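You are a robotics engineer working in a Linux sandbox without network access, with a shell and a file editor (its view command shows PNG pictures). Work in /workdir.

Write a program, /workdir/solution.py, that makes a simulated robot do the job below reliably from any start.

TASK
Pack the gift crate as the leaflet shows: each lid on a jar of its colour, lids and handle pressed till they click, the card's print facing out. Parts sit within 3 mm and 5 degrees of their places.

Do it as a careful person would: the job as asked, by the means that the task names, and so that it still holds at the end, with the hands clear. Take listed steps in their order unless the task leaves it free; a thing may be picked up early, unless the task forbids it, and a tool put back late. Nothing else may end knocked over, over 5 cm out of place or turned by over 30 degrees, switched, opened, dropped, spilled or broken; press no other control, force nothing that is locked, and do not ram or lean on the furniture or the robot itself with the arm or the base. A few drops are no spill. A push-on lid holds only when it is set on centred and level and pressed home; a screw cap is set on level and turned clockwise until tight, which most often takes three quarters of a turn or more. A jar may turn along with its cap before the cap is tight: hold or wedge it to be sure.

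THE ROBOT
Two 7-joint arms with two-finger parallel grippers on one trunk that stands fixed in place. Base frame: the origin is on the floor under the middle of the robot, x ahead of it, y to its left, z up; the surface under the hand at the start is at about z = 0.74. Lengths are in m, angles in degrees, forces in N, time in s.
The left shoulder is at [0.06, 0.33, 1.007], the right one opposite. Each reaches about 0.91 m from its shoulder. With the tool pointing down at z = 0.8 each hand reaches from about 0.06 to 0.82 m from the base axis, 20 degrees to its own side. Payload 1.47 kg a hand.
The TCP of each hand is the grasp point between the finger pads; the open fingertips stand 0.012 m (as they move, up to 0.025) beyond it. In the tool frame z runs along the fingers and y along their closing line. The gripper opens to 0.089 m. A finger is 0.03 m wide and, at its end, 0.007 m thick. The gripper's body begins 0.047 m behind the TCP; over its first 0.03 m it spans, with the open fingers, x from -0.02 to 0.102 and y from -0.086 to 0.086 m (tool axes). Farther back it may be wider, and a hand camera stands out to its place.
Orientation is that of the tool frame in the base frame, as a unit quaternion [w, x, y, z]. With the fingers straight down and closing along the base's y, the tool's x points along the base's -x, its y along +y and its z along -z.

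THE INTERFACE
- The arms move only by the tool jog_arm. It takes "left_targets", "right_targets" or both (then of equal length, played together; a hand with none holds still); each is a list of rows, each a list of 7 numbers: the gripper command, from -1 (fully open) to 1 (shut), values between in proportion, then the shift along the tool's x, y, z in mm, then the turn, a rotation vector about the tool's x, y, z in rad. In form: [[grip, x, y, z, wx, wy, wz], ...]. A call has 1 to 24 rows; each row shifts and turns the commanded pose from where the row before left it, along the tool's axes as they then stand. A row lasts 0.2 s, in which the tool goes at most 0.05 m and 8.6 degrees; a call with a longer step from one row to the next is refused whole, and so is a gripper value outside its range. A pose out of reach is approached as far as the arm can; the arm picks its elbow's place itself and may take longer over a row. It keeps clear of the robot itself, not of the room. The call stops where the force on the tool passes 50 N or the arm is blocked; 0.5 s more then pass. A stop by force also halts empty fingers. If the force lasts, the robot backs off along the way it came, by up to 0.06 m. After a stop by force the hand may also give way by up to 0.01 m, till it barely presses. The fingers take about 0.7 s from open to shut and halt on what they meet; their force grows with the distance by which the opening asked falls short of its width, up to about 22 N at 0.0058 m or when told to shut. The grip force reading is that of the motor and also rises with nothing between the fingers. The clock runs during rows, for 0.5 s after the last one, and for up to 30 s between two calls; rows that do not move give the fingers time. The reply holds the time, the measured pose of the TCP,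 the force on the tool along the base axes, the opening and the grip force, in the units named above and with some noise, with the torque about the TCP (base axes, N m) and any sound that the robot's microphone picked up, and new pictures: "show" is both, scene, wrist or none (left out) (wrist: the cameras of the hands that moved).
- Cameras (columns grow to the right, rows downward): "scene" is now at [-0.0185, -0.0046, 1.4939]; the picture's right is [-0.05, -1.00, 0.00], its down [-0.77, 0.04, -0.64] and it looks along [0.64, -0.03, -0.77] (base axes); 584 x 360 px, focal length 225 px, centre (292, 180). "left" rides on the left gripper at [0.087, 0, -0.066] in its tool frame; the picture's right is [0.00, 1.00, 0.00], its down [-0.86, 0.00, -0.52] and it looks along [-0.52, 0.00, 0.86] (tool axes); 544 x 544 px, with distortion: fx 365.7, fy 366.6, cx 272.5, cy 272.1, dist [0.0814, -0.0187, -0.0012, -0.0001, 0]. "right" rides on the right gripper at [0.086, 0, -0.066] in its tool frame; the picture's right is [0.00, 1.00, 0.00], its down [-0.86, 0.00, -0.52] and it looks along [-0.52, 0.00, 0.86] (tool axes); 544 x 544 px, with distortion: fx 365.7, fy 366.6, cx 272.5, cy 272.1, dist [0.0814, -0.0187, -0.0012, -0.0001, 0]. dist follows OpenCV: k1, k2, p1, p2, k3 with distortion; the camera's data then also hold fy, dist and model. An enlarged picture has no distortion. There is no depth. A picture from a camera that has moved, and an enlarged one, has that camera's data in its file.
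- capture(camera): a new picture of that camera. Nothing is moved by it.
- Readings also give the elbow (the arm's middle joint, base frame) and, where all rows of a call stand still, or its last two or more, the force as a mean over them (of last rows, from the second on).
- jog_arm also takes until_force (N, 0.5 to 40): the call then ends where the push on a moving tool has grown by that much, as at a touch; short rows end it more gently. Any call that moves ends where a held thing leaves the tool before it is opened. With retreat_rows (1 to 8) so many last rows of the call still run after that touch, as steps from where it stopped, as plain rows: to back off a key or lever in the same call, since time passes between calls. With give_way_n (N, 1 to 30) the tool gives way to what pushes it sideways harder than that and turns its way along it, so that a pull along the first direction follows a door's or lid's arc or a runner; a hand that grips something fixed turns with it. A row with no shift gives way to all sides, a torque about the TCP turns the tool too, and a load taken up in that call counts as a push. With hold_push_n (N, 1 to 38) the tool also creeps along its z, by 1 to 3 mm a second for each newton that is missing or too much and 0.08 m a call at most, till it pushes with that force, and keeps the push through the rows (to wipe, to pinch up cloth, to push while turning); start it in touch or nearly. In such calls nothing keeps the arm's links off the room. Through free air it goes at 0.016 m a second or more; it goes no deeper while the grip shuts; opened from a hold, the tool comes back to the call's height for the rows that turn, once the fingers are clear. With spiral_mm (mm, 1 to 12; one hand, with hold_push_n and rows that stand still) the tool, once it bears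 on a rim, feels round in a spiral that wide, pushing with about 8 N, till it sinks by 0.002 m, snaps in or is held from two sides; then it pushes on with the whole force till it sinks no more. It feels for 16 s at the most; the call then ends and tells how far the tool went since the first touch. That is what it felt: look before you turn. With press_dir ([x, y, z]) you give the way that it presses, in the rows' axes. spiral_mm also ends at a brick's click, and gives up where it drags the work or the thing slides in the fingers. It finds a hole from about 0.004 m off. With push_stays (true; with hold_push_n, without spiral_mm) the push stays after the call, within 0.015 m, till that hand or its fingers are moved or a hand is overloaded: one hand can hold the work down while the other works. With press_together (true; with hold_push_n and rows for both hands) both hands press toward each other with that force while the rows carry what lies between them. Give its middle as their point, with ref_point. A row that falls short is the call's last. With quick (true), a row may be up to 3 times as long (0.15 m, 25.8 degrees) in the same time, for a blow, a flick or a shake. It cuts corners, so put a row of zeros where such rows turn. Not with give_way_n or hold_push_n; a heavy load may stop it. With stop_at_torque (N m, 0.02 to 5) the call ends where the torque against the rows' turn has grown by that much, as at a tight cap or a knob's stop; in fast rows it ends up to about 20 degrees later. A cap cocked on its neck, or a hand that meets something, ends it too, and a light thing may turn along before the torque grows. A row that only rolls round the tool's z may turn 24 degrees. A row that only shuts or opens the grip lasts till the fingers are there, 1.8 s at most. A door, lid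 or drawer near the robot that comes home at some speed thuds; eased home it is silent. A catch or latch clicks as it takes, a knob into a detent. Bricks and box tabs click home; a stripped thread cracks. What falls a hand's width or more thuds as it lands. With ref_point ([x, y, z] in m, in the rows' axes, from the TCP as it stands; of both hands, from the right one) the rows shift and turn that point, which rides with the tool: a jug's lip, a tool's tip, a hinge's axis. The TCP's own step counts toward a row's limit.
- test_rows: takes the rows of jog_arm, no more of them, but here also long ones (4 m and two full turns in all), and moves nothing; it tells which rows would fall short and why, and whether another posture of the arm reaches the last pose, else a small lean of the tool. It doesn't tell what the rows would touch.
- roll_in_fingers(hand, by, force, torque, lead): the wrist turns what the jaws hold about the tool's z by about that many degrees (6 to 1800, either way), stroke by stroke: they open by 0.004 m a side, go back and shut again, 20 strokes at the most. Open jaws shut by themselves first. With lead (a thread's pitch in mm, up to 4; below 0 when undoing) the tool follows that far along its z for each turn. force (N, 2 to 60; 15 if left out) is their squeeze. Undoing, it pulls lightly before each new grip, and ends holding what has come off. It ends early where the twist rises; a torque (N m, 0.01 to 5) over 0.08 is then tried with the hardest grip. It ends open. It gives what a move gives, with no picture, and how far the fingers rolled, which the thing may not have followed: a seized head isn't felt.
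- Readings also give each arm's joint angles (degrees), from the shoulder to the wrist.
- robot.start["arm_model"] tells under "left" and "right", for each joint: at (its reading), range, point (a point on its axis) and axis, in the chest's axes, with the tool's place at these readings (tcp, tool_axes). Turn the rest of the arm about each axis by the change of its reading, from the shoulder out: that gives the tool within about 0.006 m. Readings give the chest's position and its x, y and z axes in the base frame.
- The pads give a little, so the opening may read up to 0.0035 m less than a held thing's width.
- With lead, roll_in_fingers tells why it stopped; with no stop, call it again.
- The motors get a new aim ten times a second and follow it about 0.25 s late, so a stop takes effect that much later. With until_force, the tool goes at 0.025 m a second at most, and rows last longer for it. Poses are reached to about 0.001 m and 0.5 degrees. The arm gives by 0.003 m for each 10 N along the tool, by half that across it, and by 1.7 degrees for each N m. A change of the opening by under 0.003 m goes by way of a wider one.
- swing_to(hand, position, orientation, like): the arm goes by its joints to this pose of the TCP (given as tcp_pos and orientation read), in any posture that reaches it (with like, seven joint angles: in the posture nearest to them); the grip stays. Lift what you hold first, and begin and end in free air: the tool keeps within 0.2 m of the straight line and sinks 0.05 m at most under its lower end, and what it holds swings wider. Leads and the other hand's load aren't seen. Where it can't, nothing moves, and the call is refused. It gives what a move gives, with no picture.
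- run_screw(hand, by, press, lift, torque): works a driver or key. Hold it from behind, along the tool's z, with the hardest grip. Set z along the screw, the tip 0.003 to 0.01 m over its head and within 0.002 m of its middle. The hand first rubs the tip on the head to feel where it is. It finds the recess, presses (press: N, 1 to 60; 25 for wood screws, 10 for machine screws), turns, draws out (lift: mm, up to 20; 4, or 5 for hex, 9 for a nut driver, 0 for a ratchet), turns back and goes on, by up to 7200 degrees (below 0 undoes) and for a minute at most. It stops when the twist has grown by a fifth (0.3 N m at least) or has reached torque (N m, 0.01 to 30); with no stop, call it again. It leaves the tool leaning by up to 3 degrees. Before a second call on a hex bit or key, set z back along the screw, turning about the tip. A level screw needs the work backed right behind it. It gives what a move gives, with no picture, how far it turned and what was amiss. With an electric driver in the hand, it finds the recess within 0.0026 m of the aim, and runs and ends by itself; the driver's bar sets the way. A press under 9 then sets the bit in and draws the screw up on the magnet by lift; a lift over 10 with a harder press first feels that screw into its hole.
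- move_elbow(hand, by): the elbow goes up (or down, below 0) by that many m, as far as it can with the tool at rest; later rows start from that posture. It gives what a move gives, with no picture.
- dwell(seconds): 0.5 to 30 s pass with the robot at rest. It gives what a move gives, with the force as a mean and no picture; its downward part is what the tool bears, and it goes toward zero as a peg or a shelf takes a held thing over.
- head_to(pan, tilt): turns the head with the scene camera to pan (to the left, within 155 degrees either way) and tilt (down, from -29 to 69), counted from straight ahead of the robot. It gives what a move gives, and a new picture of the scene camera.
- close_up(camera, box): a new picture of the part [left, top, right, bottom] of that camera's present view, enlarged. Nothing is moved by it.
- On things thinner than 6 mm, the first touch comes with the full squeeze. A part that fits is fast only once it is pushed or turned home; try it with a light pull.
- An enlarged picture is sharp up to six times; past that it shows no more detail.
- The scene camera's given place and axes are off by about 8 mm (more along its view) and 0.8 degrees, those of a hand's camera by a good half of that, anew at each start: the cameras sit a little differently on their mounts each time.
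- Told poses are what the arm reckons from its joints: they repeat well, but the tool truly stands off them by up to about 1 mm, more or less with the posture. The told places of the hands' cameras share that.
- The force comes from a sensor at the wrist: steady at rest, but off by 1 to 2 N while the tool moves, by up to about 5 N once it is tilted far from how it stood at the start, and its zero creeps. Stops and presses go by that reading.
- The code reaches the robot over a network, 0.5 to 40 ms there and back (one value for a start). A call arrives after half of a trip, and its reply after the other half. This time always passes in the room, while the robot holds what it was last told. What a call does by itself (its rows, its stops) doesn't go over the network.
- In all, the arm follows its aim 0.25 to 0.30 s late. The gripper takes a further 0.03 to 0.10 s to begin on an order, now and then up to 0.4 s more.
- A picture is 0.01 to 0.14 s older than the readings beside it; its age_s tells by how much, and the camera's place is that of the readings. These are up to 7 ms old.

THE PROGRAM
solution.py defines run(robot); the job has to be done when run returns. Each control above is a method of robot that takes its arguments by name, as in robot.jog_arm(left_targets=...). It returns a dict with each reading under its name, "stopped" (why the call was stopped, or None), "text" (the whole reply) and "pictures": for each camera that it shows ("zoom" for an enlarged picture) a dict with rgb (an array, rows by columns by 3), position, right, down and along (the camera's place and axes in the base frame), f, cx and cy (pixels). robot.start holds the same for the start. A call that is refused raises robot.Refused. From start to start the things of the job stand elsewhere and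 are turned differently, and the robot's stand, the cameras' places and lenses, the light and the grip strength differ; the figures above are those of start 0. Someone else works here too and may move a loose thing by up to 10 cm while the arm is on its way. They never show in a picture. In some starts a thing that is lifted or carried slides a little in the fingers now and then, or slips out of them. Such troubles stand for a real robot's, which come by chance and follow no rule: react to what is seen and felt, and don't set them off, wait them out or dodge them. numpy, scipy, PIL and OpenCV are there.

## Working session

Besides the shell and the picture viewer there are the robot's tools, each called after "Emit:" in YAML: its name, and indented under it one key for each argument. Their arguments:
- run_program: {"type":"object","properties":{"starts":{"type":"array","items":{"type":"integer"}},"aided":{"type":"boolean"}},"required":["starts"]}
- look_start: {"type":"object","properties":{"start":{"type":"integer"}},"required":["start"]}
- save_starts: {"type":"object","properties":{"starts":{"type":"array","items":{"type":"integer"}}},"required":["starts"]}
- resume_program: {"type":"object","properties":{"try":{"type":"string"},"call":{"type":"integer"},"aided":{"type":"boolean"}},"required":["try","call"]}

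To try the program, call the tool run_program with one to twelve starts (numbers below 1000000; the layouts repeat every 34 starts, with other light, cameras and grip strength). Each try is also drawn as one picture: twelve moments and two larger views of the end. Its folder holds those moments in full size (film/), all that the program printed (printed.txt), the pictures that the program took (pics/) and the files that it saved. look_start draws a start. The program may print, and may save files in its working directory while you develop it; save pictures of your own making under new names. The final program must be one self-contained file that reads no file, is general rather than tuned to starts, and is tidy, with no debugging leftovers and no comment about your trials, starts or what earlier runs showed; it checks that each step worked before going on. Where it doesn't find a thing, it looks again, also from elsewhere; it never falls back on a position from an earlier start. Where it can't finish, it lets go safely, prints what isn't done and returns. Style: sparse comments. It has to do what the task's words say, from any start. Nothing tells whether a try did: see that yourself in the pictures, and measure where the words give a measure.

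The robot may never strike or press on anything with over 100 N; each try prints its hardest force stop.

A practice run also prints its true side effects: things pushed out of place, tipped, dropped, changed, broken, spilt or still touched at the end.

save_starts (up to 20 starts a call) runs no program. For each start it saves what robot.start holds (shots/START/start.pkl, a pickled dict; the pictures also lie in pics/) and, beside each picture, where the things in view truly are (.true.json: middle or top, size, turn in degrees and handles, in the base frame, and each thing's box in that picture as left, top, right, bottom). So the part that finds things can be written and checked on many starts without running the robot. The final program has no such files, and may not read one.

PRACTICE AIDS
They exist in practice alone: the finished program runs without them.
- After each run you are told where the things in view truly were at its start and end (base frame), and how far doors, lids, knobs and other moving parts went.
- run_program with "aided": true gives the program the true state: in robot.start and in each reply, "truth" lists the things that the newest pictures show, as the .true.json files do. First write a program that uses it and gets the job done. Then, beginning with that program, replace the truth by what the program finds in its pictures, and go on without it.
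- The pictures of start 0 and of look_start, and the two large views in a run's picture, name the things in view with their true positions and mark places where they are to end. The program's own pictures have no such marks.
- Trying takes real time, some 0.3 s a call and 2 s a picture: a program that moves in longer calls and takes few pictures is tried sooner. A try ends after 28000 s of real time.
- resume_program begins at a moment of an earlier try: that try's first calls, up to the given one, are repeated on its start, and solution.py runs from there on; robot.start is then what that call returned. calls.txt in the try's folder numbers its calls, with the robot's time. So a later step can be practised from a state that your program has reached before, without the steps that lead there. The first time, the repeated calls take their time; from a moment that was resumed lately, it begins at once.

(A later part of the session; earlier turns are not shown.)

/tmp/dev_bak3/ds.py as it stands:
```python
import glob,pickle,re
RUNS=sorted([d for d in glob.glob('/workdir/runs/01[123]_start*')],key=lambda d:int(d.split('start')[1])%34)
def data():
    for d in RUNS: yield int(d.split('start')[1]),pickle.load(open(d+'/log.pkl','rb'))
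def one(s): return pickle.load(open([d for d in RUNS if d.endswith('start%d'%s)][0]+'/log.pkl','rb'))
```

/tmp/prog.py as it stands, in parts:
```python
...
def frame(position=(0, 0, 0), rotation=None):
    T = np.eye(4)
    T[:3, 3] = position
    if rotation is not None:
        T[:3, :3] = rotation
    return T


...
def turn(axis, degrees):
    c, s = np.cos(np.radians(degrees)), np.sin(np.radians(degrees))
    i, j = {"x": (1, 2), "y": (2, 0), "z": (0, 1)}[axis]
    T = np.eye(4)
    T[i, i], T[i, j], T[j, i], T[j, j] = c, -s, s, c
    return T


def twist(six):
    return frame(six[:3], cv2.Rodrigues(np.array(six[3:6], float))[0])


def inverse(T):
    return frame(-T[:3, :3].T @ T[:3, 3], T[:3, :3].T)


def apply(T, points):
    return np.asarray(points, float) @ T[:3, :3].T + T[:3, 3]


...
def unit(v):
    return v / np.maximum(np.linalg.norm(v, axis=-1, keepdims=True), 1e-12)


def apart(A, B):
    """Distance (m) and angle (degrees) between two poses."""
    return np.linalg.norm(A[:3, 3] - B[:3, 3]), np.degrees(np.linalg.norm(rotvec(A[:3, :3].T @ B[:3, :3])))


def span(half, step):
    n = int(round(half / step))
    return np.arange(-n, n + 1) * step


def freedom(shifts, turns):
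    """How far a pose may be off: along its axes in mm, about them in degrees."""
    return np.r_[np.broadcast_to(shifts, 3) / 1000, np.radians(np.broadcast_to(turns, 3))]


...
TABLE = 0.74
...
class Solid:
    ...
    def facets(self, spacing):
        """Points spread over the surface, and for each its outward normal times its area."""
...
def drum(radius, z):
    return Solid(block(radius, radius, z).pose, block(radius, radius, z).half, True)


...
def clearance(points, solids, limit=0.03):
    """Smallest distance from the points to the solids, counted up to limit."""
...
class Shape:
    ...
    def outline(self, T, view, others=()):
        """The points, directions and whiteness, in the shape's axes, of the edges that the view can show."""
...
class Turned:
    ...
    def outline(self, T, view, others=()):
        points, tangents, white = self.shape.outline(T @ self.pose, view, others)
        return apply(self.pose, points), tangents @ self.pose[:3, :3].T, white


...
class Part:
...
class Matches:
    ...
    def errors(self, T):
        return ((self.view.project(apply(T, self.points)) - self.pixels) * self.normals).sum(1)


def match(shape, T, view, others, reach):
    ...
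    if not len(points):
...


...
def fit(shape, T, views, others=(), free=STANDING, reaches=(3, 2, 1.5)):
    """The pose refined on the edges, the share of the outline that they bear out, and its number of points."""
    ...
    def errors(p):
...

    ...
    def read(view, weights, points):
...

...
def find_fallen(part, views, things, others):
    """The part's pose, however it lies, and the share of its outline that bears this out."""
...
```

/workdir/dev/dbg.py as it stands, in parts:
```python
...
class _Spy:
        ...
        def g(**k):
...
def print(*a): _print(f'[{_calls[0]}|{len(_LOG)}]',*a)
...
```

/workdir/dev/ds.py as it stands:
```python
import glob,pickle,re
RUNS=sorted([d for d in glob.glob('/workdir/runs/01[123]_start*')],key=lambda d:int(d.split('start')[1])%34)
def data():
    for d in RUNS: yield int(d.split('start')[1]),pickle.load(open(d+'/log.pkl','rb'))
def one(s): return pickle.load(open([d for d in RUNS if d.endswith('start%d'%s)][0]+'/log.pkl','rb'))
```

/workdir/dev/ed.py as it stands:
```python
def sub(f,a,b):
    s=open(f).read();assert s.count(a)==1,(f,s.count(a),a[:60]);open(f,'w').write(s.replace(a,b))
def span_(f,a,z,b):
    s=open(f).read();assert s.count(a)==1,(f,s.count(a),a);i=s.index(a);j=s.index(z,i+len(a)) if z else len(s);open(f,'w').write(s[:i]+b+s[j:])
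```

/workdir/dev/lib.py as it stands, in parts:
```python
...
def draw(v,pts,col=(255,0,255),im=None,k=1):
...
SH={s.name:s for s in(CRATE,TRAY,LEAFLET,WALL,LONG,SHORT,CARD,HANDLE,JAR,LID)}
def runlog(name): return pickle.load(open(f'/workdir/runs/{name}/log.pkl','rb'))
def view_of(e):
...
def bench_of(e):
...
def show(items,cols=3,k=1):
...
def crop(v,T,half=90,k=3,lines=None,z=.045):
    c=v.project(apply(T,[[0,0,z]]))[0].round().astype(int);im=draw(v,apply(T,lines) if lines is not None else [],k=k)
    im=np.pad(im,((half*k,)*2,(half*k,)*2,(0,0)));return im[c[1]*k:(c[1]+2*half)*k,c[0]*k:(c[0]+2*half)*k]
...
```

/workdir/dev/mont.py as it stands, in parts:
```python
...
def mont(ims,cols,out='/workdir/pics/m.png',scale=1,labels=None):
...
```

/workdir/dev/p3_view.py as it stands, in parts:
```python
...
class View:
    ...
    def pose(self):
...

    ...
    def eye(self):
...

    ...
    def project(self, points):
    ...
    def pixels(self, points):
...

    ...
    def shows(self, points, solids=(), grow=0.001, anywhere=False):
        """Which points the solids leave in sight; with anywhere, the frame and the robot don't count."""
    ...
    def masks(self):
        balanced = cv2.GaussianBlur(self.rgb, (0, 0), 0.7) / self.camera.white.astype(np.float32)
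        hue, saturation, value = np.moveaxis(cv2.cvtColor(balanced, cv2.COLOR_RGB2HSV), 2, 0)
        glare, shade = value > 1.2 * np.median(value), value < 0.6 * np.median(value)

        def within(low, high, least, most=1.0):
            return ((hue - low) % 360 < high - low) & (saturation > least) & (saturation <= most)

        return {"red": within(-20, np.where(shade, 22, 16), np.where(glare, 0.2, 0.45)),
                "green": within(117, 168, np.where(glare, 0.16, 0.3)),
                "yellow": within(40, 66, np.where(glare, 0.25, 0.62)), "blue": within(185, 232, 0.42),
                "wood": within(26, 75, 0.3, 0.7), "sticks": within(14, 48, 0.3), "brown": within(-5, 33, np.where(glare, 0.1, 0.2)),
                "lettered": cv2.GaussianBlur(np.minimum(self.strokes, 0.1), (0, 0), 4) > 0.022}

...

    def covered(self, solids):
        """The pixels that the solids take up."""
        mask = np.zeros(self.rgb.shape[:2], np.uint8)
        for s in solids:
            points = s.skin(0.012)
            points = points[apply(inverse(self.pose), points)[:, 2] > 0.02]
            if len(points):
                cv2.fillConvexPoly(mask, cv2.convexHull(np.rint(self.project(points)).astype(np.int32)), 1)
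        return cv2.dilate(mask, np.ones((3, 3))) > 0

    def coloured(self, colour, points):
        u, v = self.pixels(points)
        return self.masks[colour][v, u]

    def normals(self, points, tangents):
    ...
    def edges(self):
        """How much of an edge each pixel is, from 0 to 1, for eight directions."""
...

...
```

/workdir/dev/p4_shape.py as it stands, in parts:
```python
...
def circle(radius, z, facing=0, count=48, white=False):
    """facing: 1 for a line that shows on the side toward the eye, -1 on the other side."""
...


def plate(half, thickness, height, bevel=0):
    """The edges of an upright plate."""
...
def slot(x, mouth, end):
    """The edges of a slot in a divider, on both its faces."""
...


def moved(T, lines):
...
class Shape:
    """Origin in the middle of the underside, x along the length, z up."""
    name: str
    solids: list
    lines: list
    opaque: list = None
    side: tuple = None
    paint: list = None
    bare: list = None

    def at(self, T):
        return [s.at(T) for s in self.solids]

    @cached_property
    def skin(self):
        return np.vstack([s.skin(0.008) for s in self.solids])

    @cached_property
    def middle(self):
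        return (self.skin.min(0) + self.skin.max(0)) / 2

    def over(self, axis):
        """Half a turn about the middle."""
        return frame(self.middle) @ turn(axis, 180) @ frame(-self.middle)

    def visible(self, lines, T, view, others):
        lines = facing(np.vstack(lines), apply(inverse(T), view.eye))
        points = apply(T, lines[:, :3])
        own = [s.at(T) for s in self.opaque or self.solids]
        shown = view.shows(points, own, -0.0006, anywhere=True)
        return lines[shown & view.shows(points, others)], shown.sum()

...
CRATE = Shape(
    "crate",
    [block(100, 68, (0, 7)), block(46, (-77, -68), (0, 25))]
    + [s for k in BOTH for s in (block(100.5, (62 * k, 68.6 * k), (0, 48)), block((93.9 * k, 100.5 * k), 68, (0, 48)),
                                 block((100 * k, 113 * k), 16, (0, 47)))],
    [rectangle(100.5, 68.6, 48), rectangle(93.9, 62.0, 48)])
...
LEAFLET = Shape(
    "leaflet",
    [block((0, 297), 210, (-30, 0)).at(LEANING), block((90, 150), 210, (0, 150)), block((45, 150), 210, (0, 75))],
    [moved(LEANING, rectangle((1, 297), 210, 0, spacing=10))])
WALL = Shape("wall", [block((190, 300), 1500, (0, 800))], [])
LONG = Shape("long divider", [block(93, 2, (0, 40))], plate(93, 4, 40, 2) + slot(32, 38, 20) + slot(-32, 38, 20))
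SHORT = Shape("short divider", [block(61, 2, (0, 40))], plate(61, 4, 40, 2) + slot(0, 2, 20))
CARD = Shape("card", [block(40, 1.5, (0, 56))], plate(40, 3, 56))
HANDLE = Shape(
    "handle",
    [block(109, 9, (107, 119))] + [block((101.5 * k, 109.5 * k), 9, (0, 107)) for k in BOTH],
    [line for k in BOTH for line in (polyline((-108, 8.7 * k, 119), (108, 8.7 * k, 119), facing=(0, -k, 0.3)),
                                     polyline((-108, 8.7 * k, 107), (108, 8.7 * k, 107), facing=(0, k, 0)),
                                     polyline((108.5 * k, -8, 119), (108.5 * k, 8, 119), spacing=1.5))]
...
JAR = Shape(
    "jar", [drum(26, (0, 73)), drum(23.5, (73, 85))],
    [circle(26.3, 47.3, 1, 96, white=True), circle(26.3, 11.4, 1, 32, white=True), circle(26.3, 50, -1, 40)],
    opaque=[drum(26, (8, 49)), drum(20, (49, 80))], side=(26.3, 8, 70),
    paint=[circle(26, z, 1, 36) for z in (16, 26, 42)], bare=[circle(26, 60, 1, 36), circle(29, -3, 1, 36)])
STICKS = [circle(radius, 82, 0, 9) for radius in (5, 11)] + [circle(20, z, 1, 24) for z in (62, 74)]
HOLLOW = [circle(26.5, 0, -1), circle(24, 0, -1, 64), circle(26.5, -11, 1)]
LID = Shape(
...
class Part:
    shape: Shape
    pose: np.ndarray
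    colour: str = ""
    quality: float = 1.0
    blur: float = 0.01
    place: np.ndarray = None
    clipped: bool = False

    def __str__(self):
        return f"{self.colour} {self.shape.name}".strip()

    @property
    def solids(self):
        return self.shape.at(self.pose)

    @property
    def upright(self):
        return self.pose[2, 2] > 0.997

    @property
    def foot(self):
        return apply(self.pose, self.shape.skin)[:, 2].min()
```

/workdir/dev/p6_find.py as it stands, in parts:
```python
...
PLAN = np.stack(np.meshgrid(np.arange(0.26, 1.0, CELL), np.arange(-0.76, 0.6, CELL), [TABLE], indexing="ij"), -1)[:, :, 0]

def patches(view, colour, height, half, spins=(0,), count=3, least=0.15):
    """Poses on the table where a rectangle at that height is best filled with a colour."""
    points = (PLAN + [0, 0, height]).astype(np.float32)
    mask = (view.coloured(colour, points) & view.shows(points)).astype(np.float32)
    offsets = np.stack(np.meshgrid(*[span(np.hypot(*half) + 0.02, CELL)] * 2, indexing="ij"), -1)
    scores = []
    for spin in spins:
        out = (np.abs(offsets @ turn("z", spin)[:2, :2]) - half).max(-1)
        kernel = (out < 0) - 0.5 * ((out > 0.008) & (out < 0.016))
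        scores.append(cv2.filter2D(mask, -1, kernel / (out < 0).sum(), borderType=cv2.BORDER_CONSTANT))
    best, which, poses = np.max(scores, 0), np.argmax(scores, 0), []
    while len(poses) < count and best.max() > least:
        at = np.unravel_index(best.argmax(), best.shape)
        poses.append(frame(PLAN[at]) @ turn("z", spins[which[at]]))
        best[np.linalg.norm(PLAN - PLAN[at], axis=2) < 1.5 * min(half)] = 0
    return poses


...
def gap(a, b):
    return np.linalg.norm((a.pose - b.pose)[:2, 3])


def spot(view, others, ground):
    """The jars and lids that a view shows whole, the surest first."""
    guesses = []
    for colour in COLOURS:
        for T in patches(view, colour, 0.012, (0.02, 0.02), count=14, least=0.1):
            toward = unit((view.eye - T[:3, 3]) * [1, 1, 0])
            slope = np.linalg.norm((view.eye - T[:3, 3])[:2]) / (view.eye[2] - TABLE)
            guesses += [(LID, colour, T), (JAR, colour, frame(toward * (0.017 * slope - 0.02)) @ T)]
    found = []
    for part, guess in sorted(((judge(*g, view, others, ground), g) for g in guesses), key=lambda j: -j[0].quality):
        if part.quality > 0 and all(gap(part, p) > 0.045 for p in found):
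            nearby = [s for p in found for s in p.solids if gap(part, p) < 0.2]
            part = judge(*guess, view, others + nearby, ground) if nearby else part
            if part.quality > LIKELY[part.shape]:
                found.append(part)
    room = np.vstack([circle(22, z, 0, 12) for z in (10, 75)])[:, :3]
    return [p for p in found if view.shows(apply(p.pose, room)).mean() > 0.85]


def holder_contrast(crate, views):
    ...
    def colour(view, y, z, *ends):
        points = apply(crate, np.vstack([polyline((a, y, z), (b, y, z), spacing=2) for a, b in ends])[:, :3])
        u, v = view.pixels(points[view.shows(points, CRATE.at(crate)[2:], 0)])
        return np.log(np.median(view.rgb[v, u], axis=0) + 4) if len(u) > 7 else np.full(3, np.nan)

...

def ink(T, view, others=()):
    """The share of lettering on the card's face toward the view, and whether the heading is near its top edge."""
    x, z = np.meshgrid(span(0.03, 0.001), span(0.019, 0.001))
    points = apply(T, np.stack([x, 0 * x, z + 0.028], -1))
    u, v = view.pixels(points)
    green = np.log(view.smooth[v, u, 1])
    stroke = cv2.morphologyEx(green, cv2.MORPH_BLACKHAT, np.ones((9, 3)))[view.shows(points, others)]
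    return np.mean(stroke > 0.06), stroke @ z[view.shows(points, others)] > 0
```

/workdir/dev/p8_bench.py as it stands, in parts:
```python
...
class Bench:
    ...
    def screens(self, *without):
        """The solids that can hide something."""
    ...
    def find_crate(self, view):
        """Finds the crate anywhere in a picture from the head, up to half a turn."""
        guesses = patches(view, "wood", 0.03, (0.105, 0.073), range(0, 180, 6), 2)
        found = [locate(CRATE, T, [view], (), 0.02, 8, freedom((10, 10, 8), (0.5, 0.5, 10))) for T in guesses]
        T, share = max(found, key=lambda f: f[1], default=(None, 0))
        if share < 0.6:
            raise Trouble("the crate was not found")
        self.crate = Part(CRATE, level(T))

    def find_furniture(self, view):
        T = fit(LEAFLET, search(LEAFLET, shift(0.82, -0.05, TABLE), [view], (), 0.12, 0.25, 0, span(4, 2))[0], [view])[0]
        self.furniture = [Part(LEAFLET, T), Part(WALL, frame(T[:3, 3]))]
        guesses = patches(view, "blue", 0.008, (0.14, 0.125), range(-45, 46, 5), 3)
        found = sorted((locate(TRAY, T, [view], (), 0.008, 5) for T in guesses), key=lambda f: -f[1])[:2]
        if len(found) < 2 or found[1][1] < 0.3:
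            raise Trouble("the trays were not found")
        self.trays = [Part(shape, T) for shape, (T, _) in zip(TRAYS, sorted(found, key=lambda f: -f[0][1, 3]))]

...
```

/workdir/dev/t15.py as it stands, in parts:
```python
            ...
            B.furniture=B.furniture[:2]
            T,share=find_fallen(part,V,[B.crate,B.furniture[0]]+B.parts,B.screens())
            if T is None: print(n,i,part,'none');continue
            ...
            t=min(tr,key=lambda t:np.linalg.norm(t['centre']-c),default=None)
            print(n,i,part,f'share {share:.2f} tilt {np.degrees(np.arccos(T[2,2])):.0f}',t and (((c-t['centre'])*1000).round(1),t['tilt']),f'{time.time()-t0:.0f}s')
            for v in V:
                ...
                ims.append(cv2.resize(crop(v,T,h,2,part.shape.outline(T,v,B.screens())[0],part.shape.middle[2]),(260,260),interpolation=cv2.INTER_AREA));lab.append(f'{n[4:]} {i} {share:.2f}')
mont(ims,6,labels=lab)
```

View /workdir/pics/m.png

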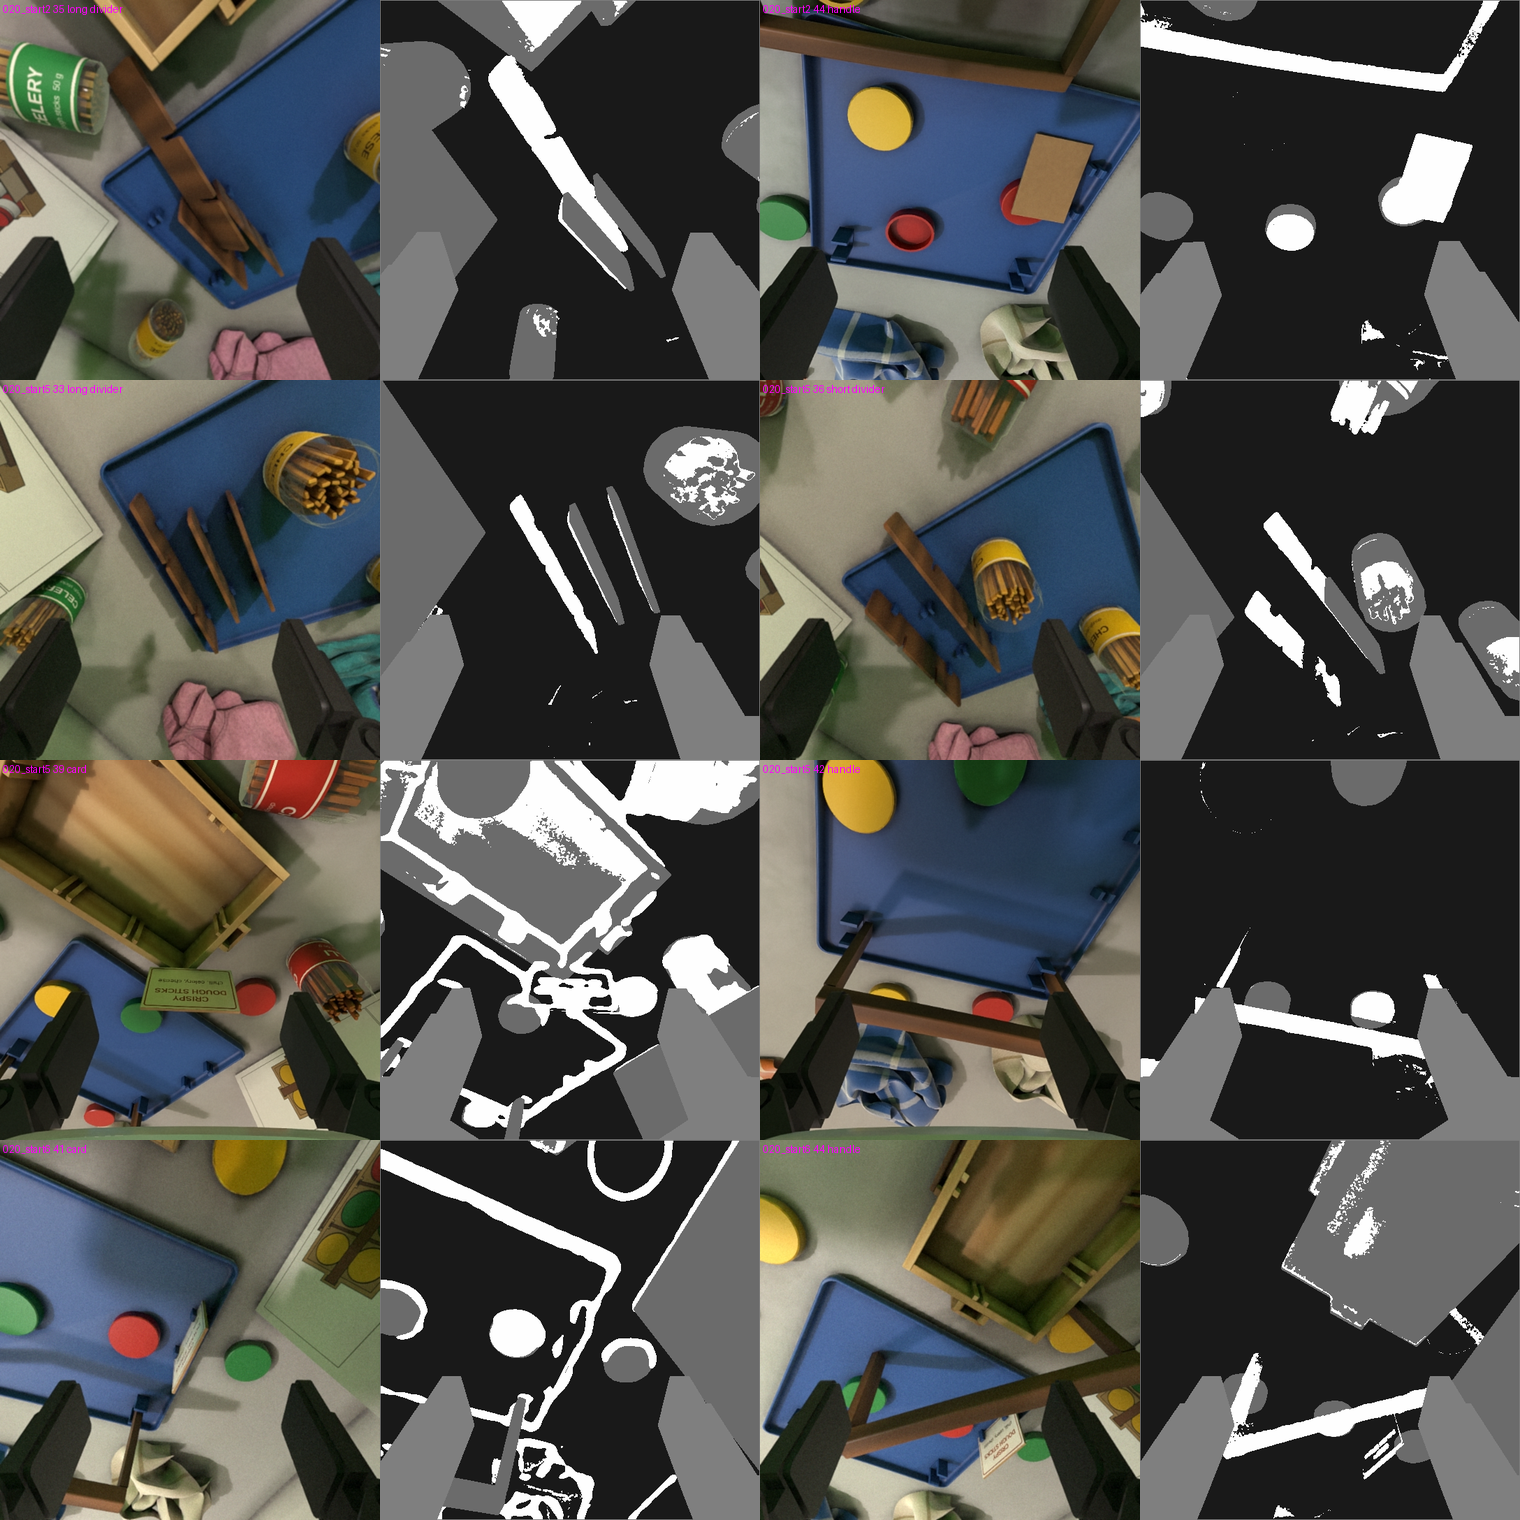

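```bash
cd /workdir/dev; python - <<'E'
from ed import *
span_('p4_shape.py','HOLLOW =','PADS =','''INNER_RIM = moved(turn("x", 180), circle(23.8, 0, -1, 64))
LID = Shape(
    "lid", [drum(26.5, (0, 12))],
    [circle(25.5, 12, 1), circle(26.5, 0, 1), circle(26.5, 11, -1, 64), moved(turn("x", 180), circle(26.5, 0, -1))],
    marks=[INNER_RIM], side=(26.5, 1, 11),
    paint=[circle(radius, 12, 0, radius) for radius in (7, 15, 23)], bare=[circle(33, 12, -1, 36), circle(33, 0, 1, 36)])
''')
sub('p4_shape.py','INNER_RIM = moved(turn("x", 180), circle(23.8, 0, -1, 64))\n','')
sub('p4_shape.py','marks=[INNER_RIM]','marks=[moved(turn("x", 180), circle(23.8, 0, -1, 64))]')
sub('p4_shape.py','plate(93, 4, 40, 2) + slot(32, 38, 20) + slot(-32, 38, 20))','plate(93, 4, 40, 2), marks=slot(32, 38, 20) + slot(-32, 38, 20))')
sub('p4_shape.py','plate(61, 4, 40, 2) + slot(0, 2, 20))','plate(61, 4, 40, 2), marks=slot(0, 2, 20))')
sub('p4_shape.py','''    opaque: list = None
    side: tuple = None
    paint: list = None
    bare: list = None
''','''    marks: list = None      # lines that tell which way up it is
    opaque: list = None
    side: tuple = None      # radius and heights of a round part's wall
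    paint: list = None      # rings that show its colour
    bare: list = None       # rings that do not
''')
sub('p4_shape.py','''    def over(self, axis):
        """Half a turn about the middle."""
        return frame(self.middle) @ turn(axis, 180) @ frame(-self.middle)
''','''    def about_middle(self, T):
        return frame(self.middle) @ T @ frame(-self.middle)
''')
sub('p4_shape.py','''    place: np.ndarray = None
    clipped: bool = False
''','''    place: np.ndarray = None    # its pose in the crate's axes, once it is packed
    clipped: bool = False
    astray: bool = False        # it has fallen, and may lie in any way
''')
sub('p4_shape.py','''    @property
    def foot(self):''','''    @property
    def middle(self):
        return apply(self.pose, self.shape.middle)

    @property
    def foot(self):''')
sub('p3_view.py','''"lettered": cv2.GaussianBlur(np.minimum(self.strokes, 0.1), (0, 0), 4) > 0.022}''','''"lettered": cv2.GaussianBlur(self.strokes, (0, 0), 6) > 0.25}''')
span_('p3_view.py','    @cached_property\n    def strokes','    def covered','''    @cached_property
    def strokes(self):
        """1 on fine dark lines, as of lettering, and 0 elsewhere."""
        grey = np.log(self.smooth[..., 1])
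        fine, broad = (cv2.morphologyEx(grey, cv2.MORPH_BLACKHAT, np.ones((size, size))) for size in (5, 15))
        return ((fine > 0.025) & (fine > 0.4 * broad)).astype(np.float32)

''')
span_('p6_find.py','def ink(','','''def printed(T, view, others=()):
    """Whether the card's face toward the view bears lettering."""
    x, z = np.meshgrid(span(0.03, 0.001), span(0.019, 0.001))
    points = apply(T, np.stack([x, 0 * x, z + 0.028], -1))
    u, v = view.pixels(points)
    strokes = cv2.morphologyEx(np.log(view.smooth[v, u, 1]), cv2.MORPH_BLACKHAT, np.ones((9, 3)))
    return np.mean(strokes[view.shows(points, others)] > 0.06) > 0.12


def right_way_round(shape, T, views, others):
    """How well the slots, the hollow or the print bear out a pose; above 0 if they do."""
    merit = 0
    for view in views:
        if shape is CARD:
            side = unit(apply(inverse(T), view.eye))[1]
            if abs(side) > 0.3 and view.shows(apply(T, shape.skin), others).mean() > 0.5:
                merit += 10 * side * (-1 if printed(T, view, others) else 1)
        elif shape.marks:
            marks = match(Shape("marks", shape.solids, shape.marks), T, view, others, 1)
            merit += (np.abs(marks.errors(T)) < 1).sum() - 0.4 * marks.sought
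    return merit
''')
sub('p6_find.py','''def patches(view, colour, height, half, spins=(0,), count=3, least=0.15):
    """Poses on the table where a rectangle at that height is best filled with a colour."""
    points = (PLAN + [0, 0, height]).astype(np.float32)
    mask = (view.coloured(colour, points) & view.shows(points)).astype(np.float32)
''','''def patches(view, pixels, height, half, spins=(0,), count=3, least=0.15):
    """Poses on the table where a rectangle at that height is best filled with the marked pixels."""
    points = (PLAN + [0, 0, height]).astype(np.float32)
    mask = (view.read(pixels, points) & view.shows(points)).astype(np.float32)
''')
sub('p6_find.py','patches(view, colour, 0.012','patches(view, view.masks[colour], 0.012')
sub('p8_bench.py','patches(view, "wood"','patches(view, view.masks["wood"]')
sub('p8_bench.py','patches(view, "blue"','patches(view, view.masks["blue"]')
sub('p3_view.py','''    def coloured(self, colour, points):
        u, v = self.pixels(points)
        return self.masks[colour][v, u]
''','''    def read(self, image, points):
        u, v = self.pixels(points)
        return image[v, u]

    def coloured(self, colour, points):
        return self.read(self.masks[colour], points)
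''')
sub('p6_find.py','''        u, v = view.pixels(points[view.shows(points, CRATE.at(crate)[2:], 0)])
        return np.log(np.median(view.rgb[v, u], axis=0) + 4) if len(u) > 7 else np.full(3, np.nan)''','''        seen = view.read(view.rgb, points[view.shows(points, CRATE.at(crate)[2:], 0)])
        return np.log(np.median(seen, axis=0) + 4) if len(seen) > 7 else np.full(3, np.nan)''')
sub('p6_find.py','''    u, v = view.pixels(points)
    strokes = cv2.morphologyEx(np.log(view.smooth[v, u, 1]), cv2''','''    strokes = cv2.morphologyEx(np.log(view.read(view.smooth, points)[..., 1]), cv2''')
sub('p6_find.py','return np.linalg.norm((a.pose - b.pose)[:2, 3])','return np.linalg.norm((a.middle - b.middle)[:2])')
E
cat > p6_hunt.py <<'E'


# ---------------------------------------------------------------- finding a part that has fallen

def coats(shape, colour):
    """The solids of a part, each with the colours that it may show."""
    if shape is JAR:
        return [(drum(26, (12, 47)), [colour]), (drum(17, (52, 80)), ["sticks"])]
    return [(s, {LID: [colour], CARD: ["brown", "lettered"]}.get(shape, ["brown"])) for s in shape.solids]


def stray_colour(view, colours, things):
    """For each pixel: 1 where it has a colour that no known thing accounts for, down to -1 where it surely has not."""
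    mask = np.any([view.masks[colour] for colour in colours], axis=0)
    size = int(0.085 * (view.focal[0] * -view.pose[2, 2] / (view.eye[2] - TABLE)))
    stray = mask & (cv2.morphologyEx(mask.astype(np.uint8), cv2.MORPH_OPEN, np.ones((size, size))) == 0)
    weights = np.where(stray, 1, -0.8).astype(np.float32)
    for thing in things:
        covered = view.covered(thing.solids)
        alike = thing.shape is LEAFLET or mask[covered].sum() > 0.25 * covered.sum()
        weights[covered & (alike | ~stray)] = -0.1
    weights[view.covered(view.body)] = weights[[0, -1]] = weights[:, [0, -1]] = 0
    return weights


class Hunt:
    """The search for a part in views from several sides, first by its colour, then by its edges."""

    def __init__(self, part, views, things):
        self.part, self.shape, self.views = part, part.shape, views
        self.others = [s for thing in things for s in thing.solids]
        self.rng = np.random.default_rng(0)
        self.stride = np.r_[1, 1, 1, 1.2 / np.abs(self.shape.skin - self.shape.middle).max(0)[[2, 0, 0]]]
        self.layers = []
        for solid, colours in coats(part.shape, part.colour):
            points, areas = solid.facets(0.011)
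            wall = (areas[:, 2] == 0) | (part.shape is not JAR)
            self.layers.append((points[wall] - self.shape.middle, areas[wall], [stray_colour(v, colours, things) for v in views]))

    def covering(self, R, middles):
        """How much stray colour the part covers in each of many poses (square metres)."""
        total = 0
        for points, areas, maps in self.layers:
            placed = (points @ R.transpose(0, 2, 1) + middles[:, None]).astype(np.float32)
            total -= 0.3 * np.maximum(0, TABLE - placed[..., 2].min(1))
            for view, weights in zip(self.views, maps):
                toward = np.einsum("nij,ni->nj", R, unit(view.eye - middles))
                total += (np.maximum(toward @ areas.T, 0) * view.read(weights, placed)).sum(1)
        return total

    def guesses(self, count=500):
        """Poses round the part's last one that cover the most stray colour, the best first."""
        spots = [*self.part.middle[:2], TABLE] + self.rng.uniform((-0.2, -0.2, 0), (0.2, 0.2, 0.125), (300000, 3))
        votes = sum(view.read(weights, spots) for view, weights in zip(self.views, self.layers[0][2]))
        middles = spots[np.argsort(-votes - self.rng.random(len(spots)))[:count]]
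        R = Rotation.random(count, random_state=0).as_matrix()
        best = self.covering(R, middles)
        for size in np.geomspace(0.02, 0.0012, 300):
            steps = size * self.rng.random((count, 1)) * self.rng.normal(size=(count, 6)) * self.stride
            tried = R @ Rotation.from_rotvec(steps[:, 3:]).as_matrix(), middles + steps[:, :3]
            score = self.covering(*tried)
            better = score > best
            R[better], middles[better], best[better] = tried[0][better], tried[1][better], score[better]
        return [frame(middles[i], R[i]) @ frame(-self.shape.middle) for i in np.argsort(-best)]

    def refined(self, T):
        """Merit, pose and share of the outline found, after a fit to the edges."""
        T, share, count = fit(self.shape, T, self.views, self.others, freedom(5, 5), (4, 2.5, 1.5))
        area = self.covering(T[None, :3, :3], apply(T, [self.shape.middle]))[0]
        free = clearance(apply(T, self.shape.skin), self.others) > -0.006
        return max(area, 0) * count * max(share - 0.3, 0) ** 2 * free, T, share * min(1, count / 80)

    def result(self):
        """The part's pose and the share of its outline that bears it out."""
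        guesses, shape = self.guesses(), self.shape
        fits = [self.refined(guesses[i]) for i in np.unique(np.geomspace(1, len(guesses) // 2, 60).astype(int)) - 1]
        for size in np.geomspace(0.005, 0.001, 80):
            fits.sort(key=lambda f: -f[0])
            nudge = twist(size * self.rng.normal(size=6) * self.stride)
            fits.append(self.refined(fits[self.rng.integers(5)][1] @ shape.about_middle(nudge)))
        merit, T, share = max(fits, key=lambda f: f[0])
        if shape not in (JAR, HANDLE):
            T = max([T] + [T @ shape.about_middle(turn(axis, 180)) for axis in "xyz"],
                    key=lambda U: right_way_round(shape, U, self.views, self.others) - apart(U, self.part.pose)[1] / 90)
        return T, share * (merit > 0)
E
python - <<'E'
from ed import *
sub('t15.py',"T,share=find_fallen(part,V,[B.crate,B.furniture[0]]+B.parts,B.screens())","H=Hunt(part,V,[B.crate,B.furniture[0]]+B.parts);T,share=H.result()")
sub('t15.py',"f'{time.time()-t0:.0f}s')","f'{time.time()-t0:.0f}s',[round(right_way_round(part.shape,U,V,H.others)) for U in (T,T@part.shape.about_middle(turn('x',180)))],'area',round(H.covering(T[None,:3,:3],apply(T,[part.shape.middle]))[0]*1e4))")
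sub('lib.py',"c=v.project(apply(T,[[0,0,z]]))[0].round().astype(int);","c=v.project(apply(T,[[0,0,z]]))[0].round().astype(int).clip(0,v.size-1);")
E
python t15.py jar,lid 020_start2 020_start3 020_start5 020_start6 & python t15.py divider,card,handle 020_start2 020_start3 020_start5 020_start6 > /tmp/o2; wait; cat /tmp/o2;  python t15.py divider,card,handle 020_start2 020_start3 020_start5 020_start6 >/dev/null
```

```text
020_start2 12 red jar share 0.88 tilt 90 (array([0.1, 1.1, 0.1]), 90) 5s [0, 0] area 54
020_start2 16 yellow lid share 0.87 tilt 164 (array([0.4, 1.1, 2.6]), 164) 4s [19, 0] area 50
020_start2 20 green jar share 0.91 tilt 90 (array([-0.2,  0.5, -0.4]), 90) 5s [0, 0] area 31
020_start2 24 yellow lid share 0.93 tilt 2 (array([ 41.4, -95.8,  -1.9]), 164) 4s [0, -32] area 30
020_start2 28 yellow jar share 0.80 tilt 89 (array([ 0.3, -0.3,  0.3]), 90) 5s [0, 0] area 47
020_start2 32 red lid share 1.00 tilt 179 (array([-0.3, -0.2,  1.4]), 180) 4s [47, 0] area 45
020_start3 12 red jar share 0.92 tilt 90 (array([ 1. , -0.5, -0.2]), 90) 5s [0, 0] area 50
020_start3 16 green lid share 0.94 tilt 15 (array([-0.2, -0.9, -0.3]), 17) 4s [0, -31] area 49
020_start3 20 green jar share 0.95 tilt 0 (array([-0.9,  0.7,  0.8]), 0) 5s [0, 0] area 31
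020_start3 24 red lid share 0.89 tilt 1 (array([ 0.1,  0.1, -0. ]), 0) 4s [0, -31] area 51
020_start3 28 yellow jar share 0.86 tilt 0 (array([-1.3, -0.2,  1.2]), 0) 5s [0, 0] area 12
020_start3 32 green lid share 0.91 tilt 2 (array([-0.2,  0.2, -0.4]), 0) 4s [0, -30] area 48
020_start5 14 yellow lid share 0.91 tilt 2 (array([ 0.1, -0.2,  0.5]), 0) 4s [0, -32] area 50
020_start5 18 red jar share 0.89 tilt 90 (array([ 0.5,  0.1, -0.1]), 90) 5s [0, 0] area 43
020_start5 22 yellow lid share 0.90 tilt 4 (array([-91. , -45.7,   0.1]), 0) 4s [0, -31] area 50
020_start5 26 green jar share 0.92 tilt 90 (array([ 0.9, -0.1,  0.1]), 90) 5s [0, 0] area 40
020_start5 30 red lid share 0.88 tilt 2 (array([0.6, 0.5, 1.1]), 0) 4s [0, -28] area 33
020_start6 12 yellow jar share 0.93 tilt 45 (array([-2. ,  0.4,  0.4]), 45) 5s [0, 0] area 33
020_start6 16 red lid share 0.93 tilt 3 (array([-1.5,  1.3,  0.5]), 0) 4s [0, -31] area 51
020_start6 20 yellow jar share 0.90 tilt 91 (array([ 0.7, -0.6,  0.9]), 91) 6s [0, 0] area 55
020_start6 24 yellow lid share 0.87 tilt 2 (array([-2.4,  0.7,  0.4]), 0) 5s [0, -31] area 44
020_start6 28 red jar share 1.00 tilt 80 (array([ 0. , -0.9,  0.1]), 79) 6s [0, 0] area 44
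020_start6 32 yellow lid share 0.90 tilt 1 (array([ 33.1, 186.3,  -3.9]), 0) 5s [0, -32] area 51
020_start2 35 long divider share 0.87 tilt 51 (array([ 0.6, -0.5,  0.7]), 51) 5s [29, -32] area 86
020_start2 38 short divider share 0.75 tilt 71 (array([-0.6, -0.1, -0.7]), 65) 5s [1, -3] area 68
020_start2 41 card share 0.97 tilt 91 (array([ 0.4, -0.4,  0.9]), 89) 5s [19, -19] area 46
020_start2 44 handle share 0.44 tilt 160 None 6s [0, 0] area 16
020_start5 33 long divider share 0.88 tilt 0 (array([ 0.8, -0.8,  1.9]), 0) 5s [0, 0] area 31
020_start5 36 short divider share 0.92 tilt 4 (array([-0.1,  0. ,  0.8]), 4) 4s [26, -9] area 27
020_start5 39 card share 0.54 tilt 166 (array([-117.8,   80.7,  -44.9]), 0) 4s [12, -8] area 20
020_start5 42 handle share 0.60 tilt 19 None 6s [0, 0] area 46
020_start6 35 long divider share 0.98 tilt 91 (array([ 0.1, -0.6, -0. ]), 91) 5s [62, -5] area 119
020_start6 38 short divider share 0.80 tilt 88 (array([ 0.6,  0.2, -0.2]), 89) 5s [31, -6] area 82
020_start6 41 card share 0.96 tilt 0 (array([-1.6,  1.7,  0.8]), 0) 5s [3, -4] area 10
020_start6 44 handle share 0.48 tilt 99 None 7s [0, 0] area 6
```

View /workdir/pics/m.png

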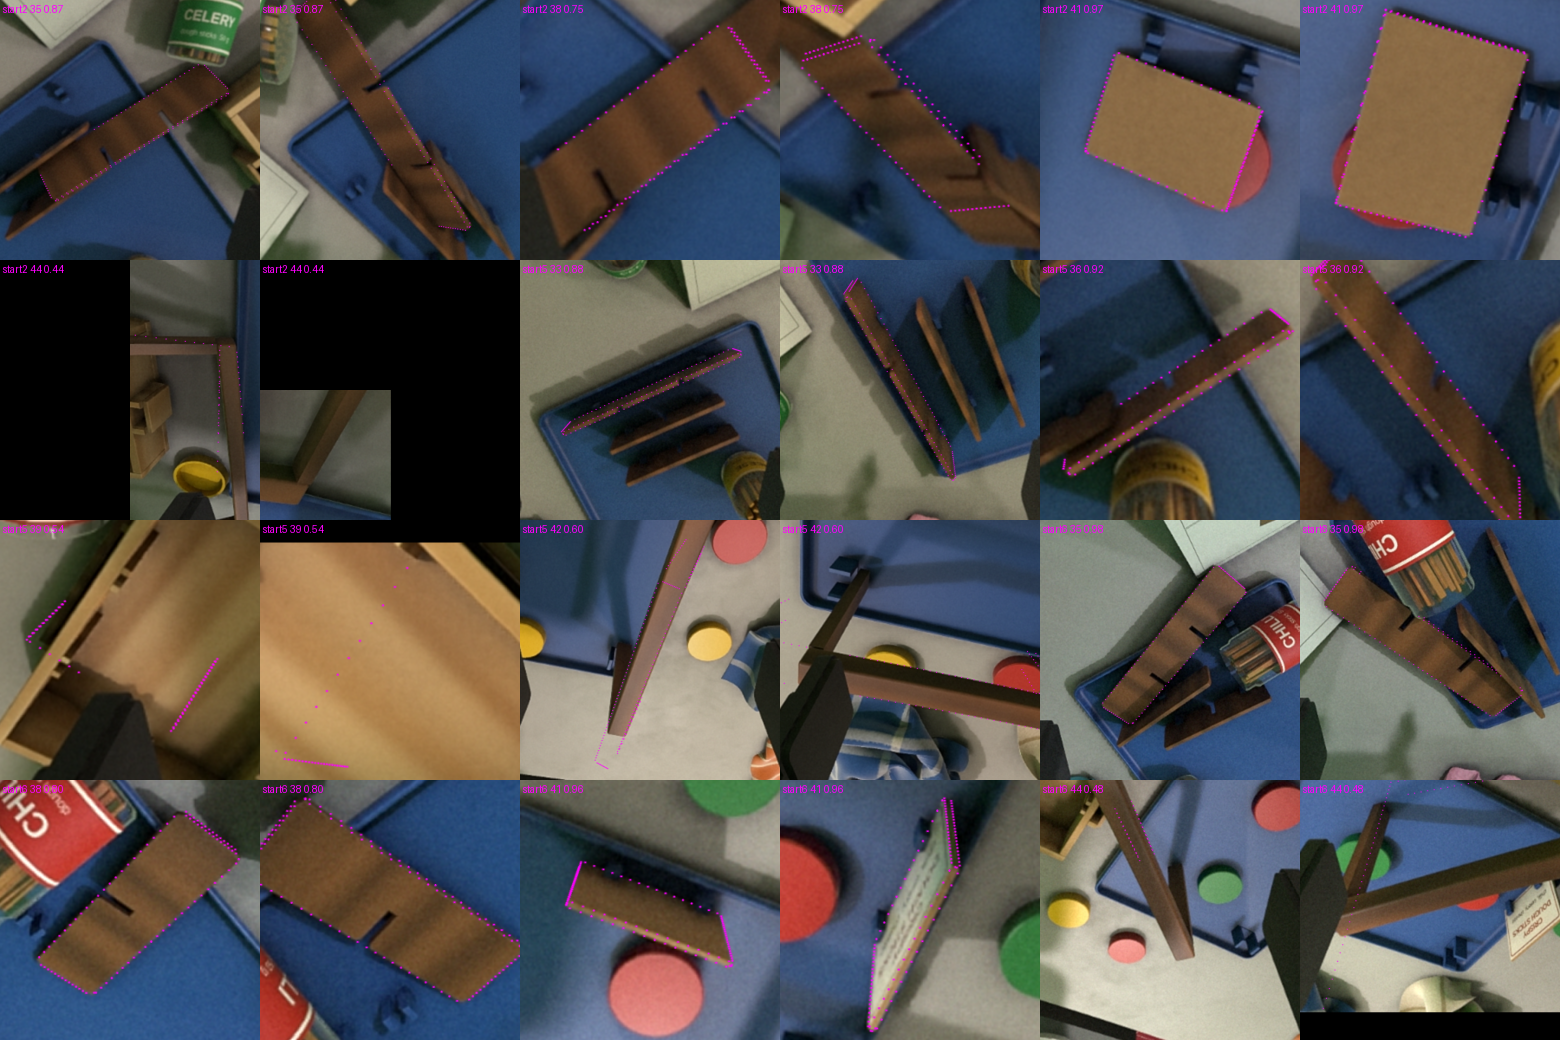

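```bash
cd /workdir/dev; python - <<'E'
from ed import *
span_('p6_hunt.py','class Hunt','','''class Hunt:
    """The search for a part in views from several sides, first by its colour, then by its edges."""

    def __init__(self, part, views, things):
        self.part, self.shape, self.views = part, part.shape, views
        self.others = [s for thing in things for s in thing.solids]
        self.rng = np.random.default_rng(0)
        solids = coats(part.shape, part.colour)
        self.hub = solids[0][0].pose
        self.stride = np.r_[1, 1, 1, 1.2 / np.abs(self.shape.skin - self.hub[:3, 3]).max(0)[[2, 0, 0]].clip(0.025)]
        self.layers = []
        for solid, colours in solids:
            points, areas = solid.at(inverse(self.hub)).facets(0.011)
            wall = (areas[:, 2] == 0) | (part.shape is not JAR)
            self.layers.append((points[wall], areas[wall], [stray_colour(view, colours, things) for view in views]))

    def covering(self, R, hubs):
        """How much stray colour (square metres) the part covers in each of many poses."""
        total = 0
        for points, areas, maps in self.layers:
            placed = (points @ R.transpose(0, 2, 1) + hubs[:, None]).astype(np.float32)
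            total -= 0.3 * np.maximum(0, TABLE - placed[..., 2].min(1))
            for view, weights in zip(self.views, maps):
                toward = np.einsum("nij,ni->nj", R, unit(view.eye - hubs))
                total += (np.maximum(toward @ areas.T, 0) * view.read(weights, placed)).sum(1)
        return total

    def guesses(self, count=500):
        """Poses round the part's last one that cover the most stray colour, the best first."""
        rng = self.rng
        spots = [*self.part.middle[:2], TABLE] + rng.uniform((-0.2, -0.2, 0), (0.2, 0.2, 0.135), (300000, 3))
        votes = sum(view.read(weights, spots) for view, weights in zip(self.views, self.layers[0][2]))
        hubs, R = spots[np.argsort(-votes - rng.random(len(spots)))[:count]], Rotation.random(count, 0).as_matrix()
        best = self.covering(R, hubs)
        for size in np.geomspace(0.03, 0.002, 400):
            steps = size * self.stride * rng.standard_t(2, (count, 6)) * rng.random((count, 1)) * (rng.random((count, 6)) < 0.4)
            tried = R @ Rotation.from_rotvec(steps[:, 3:]).as_matrix(), hubs + np.einsum("nij,nj->ni", R, steps[:, :3])
            score = self.covering(*tried)
            better = score > best
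            R[better], hubs[better], best[better] = tried[0][better], tried[1][better], score[better]
        return [frame(hubs[i], R[i]) for i in np.argsort(-best)]

    def refined(self, hub):
        """Merit, the hub's pose and the share of the outline found, after a fit to the edges."""
        T, share, count = fit(self.shape, hub @ inverse(self.hub), self.views, self.others, freedom(5, 5), (4, 2.5, 1.5))
        hub, free = T @ self.hub, clearance(apply(T, self.shape.skin), self.others) > -0.006
        area = self.covering(hub[None, :3, :3], hub[None, :3, 3])[0]
        return free * max(area, 0) * count * max(share - 0.3, 0) ** 2, hub, share * min(1, count / 80)

    def result(self):
        """The part's pose and the share of its outline that bears it out."""
        guesses, shape = self.guesses(), self.shape
        fits = [self.refined(guesses[i - 1]) for i in np.unique(np.geomspace(1, len(guesses) // 2, 80).astype(int))]
        for size in np.geomspace(0.005, 0.001, 80):
            fits.sort(key=lambda f: -f[0])
            fits.append(self.refined(fits[self.rng.integers(5)][1] @ twist(size * self.stride * self.rng.normal(size=6))))
        merit, hub, share = max(fits, key=lambda f: f[0])
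        flips = [np.eye(4)] + [turn(axis, 180) for axis in "xyz" if shape not in (JAR, HANDLE)]
        T = max((hub @ flip @ inverse(self.hub) for flip in flips),
                key=lambda T: right_way_round(shape, T, self.views, self.others) - apart(T, self.part.pose)[1] / 90)
        return T, share * (merit > 0)
''')
span_('p4_shape.py','    def about_middle','    def visible','')
sub('t15.py',",[round(right_way_round(part.shape,U,V,H.others)) for U in (T,T@part.shape.about_middle(turn('x',180)))],'area',round(H.covering(T[None,:3,:3],apply(T,[part.shape.middle]))[0]*1e4))",",round(right_way_round(part.shape,T,V,H.others)),'area',round(H.covering(T[None,:3,:3],(T@H.hub)[None,:3,3])[0]*1e4))")
sub('t15.py',"mont(ims,6,labels=lab)","if 'jar' not in sys.argv[1]: mont(ims,6,labels=lab)")
E
python t15.py jar,lid 020_start2 020_start3 020_start5 020_start6 | awk '{print $1,$2,$3,$4,$6,$8,$9,$10,$11,$12,$13}' & python t15.py divider,card,handle 020_start2 020_start3 020_start5 020_start6 > /tmp/o2; wait; cat /tmp/o2
```

```text
020_start2 12 red jar 0.88 90 (array([0.1, 1.1, 0.1]), 90) 8s
020_start2 16 yellow lid 0.88 164 (array([0.4, 1. , 2.4]), 164)
020_start2 20 green jar 0.92 90 (array([-0.2, 0.6, -0.5]), 90) 8s
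020_start2 24 yellow lid 0.91 3 (array([ 41.3, -95.8, -2. ]),
020_start2 28 yellow jar 0.80 90 (array([ 0.2, -0.3, 0.3]), 90)
020_start2 32 red lid 0.92 177 (array([-0.2, -0.1, 1.9]), 180) 7s
020_start3 12 red jar 0.93 90 (array([ 0.9, -0.4, -0.1]), 90)
020_start3 16 green lid 0.94 14 (array([-0.2, -0.8, -0.3]), 17) 7s
020_start3 20 green jar 0.94 0 (array([-0.9, 0.7, 0.9]), 0) 8s
020_start3 24 red lid 0.89 0 (array([ 0.1, 0.1, -0.1]), 0)
020_start3 28 yellow jar 0.90 1 (array([0.2, 0.2, 0.6]), 0) 8s
020_start3 32 green lid 0.91 2 (array([-0.2, 0.3, -0.4]), 0) 6s
020_start5 14 yellow lid 0.89 2 (array([ 0.1, -0.1, 0.5]), 0)
020_start5 18 red jar 0.89 90 (array([ 0.5, 0.1, -0.1]), 90)
020_start5 22 yellow lid 0.90 3 (array([-90.9, -45.7, 0.1]), 0) 7s
020_start5 26 green jar 0.92 90 (array([ 0.9, -0.1, 0.1]), 90)
020_start5 30 red lid 0.90 3 (array([0.8, 0.5, 1.5]), 0) 6s
020_start6 12 yellow jar 0.94 45 (array([-1.9, 0.4, 0.5]), 45) 8s
020_start6 16 red lid 0.95 2 (array([-1.5, 1.4, 0.6]), 0) 6s
020_start6 20 yellow jar 0.91 91 (array([ 0.6, -0.6, 0.9]), 91)
020_start6 24 yellow lid 0.84 1 (array([-2.4, 0.8, 0.6]), 0) 6s
020_start6 28 red jar 1.00 80 (array([ 0. , -0.9, 0.1]),
020_start6 32 yellow lid 0.90 1 (array([ 33.1, 186.3, -3.9]), 0)
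020_start2 35 long divider share 0.92 tilt 51 (array([ 0.8, -0.5,  0.5]), 51) 8s 30 area 84
020_start2 38 short divider share 0.75 tilt 114 (array([ -6.6, -32.8,   1.9]), 65) 7s 0 area 69
020_start2 41 card share 0.96 tilt 90 (array([ 0.4, -0.4,  0.9]), 89) 6s 19 area 46
020_start2 44 handle share 0.81 tilt 102 None 10s 0 area 45
020_start5 33 long divider share 0.88 tilt 0 (array([ 0.8, -0.8,  2. ]), 0) 7s 0 area 31
020_start5 36 short divider share 0.92 tilt 4 (array([-0.1,  0. ,  0.8]), 4) 7s 26 area 27
020_start5 39 card share 0.32 tilt 85 (array([-124.4,   80.8,  -71.3]), 0) 7s 0 area 20
020_start5 42 handle share 0.70 tilt 12 None 11s 0 area 51
020_start6 35 long divider share 0.99 tilt 90 (array([ 0.1, -0.6, -0. ]), 91) 9s 62 area 119
020_start6 38 short divider share 0.82 tilt 89 (array([ 0.5,  0.3, -0.3]), 89) 8s 31 area 82
020_start6 41 card share 0.95 tilt 0 (array([-1.6,  1.7,  0.8]), 0) 7s 3 area 11
020_start6 44 handle share 0.54 tilt 21 None 11s 0 area 24
```

```bash
cd /workdir/dev; cat > x1.py <<'E'
from lib import *
ims=[];lab=[]
for n,i in (('020_start2',44),('020_start5',42),('020_start6',44)):
    L=runlog(n);e=L[i];V=[view_of(x) for x in L[i:i+2]];B=bench_of(e);sh,col,at=e['dropped'];part=Part(SH[sh],at,col);B.furniture=B.furniture[:2]
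    H=Hunt(part,V,[B.crate,B.furniture[0]]+B.parts);T,s=H.result();G=H.guesses()
    print([(round(H.covering(g[None,:3,:3],g[None,:3,3])[0]*1e4),round(np.degrees(np.arccos(g[2,2])))) for g in G[:60:4]])
    for v in V: ims.append(draw(v,apply(G[0]@inverse(H.hub),HANDLE.outline(G[0]@inverse(H.hub),v)[0]),(0,255,255),draw(v,apply(T,HANDLE.outline(T,v)[0]))))
mont(ims[::2]+ims[1::2],3,scale=.85)
E
python x1.py
```

```text
[(50, 158), (30, 167), (21, 109), (20, 159), (19, 168), (17, 67), (16, 116), (14, 116), (13, 135), (12, 158), (12, 156), (10, 109), (10, 83), (9, 171), (8, 174)]
[(58, 15), (51, 167), (36, 144), (32, 144), (29, 157), (27, 148), (24, 34), (23, 138), (22, 109), (20, 141), (19, 130), (18, 53), (18, 46), (17, 127), (16, 56)]
[(39, 21), (35, 21), (28, 164), (23, 164), (20, 102), (15, 152), (13, 49), (12, 148), (10, 74), (9, 42), (7, 117), (7, 34), (6, 93), (5, 75), (5, 70)]
```

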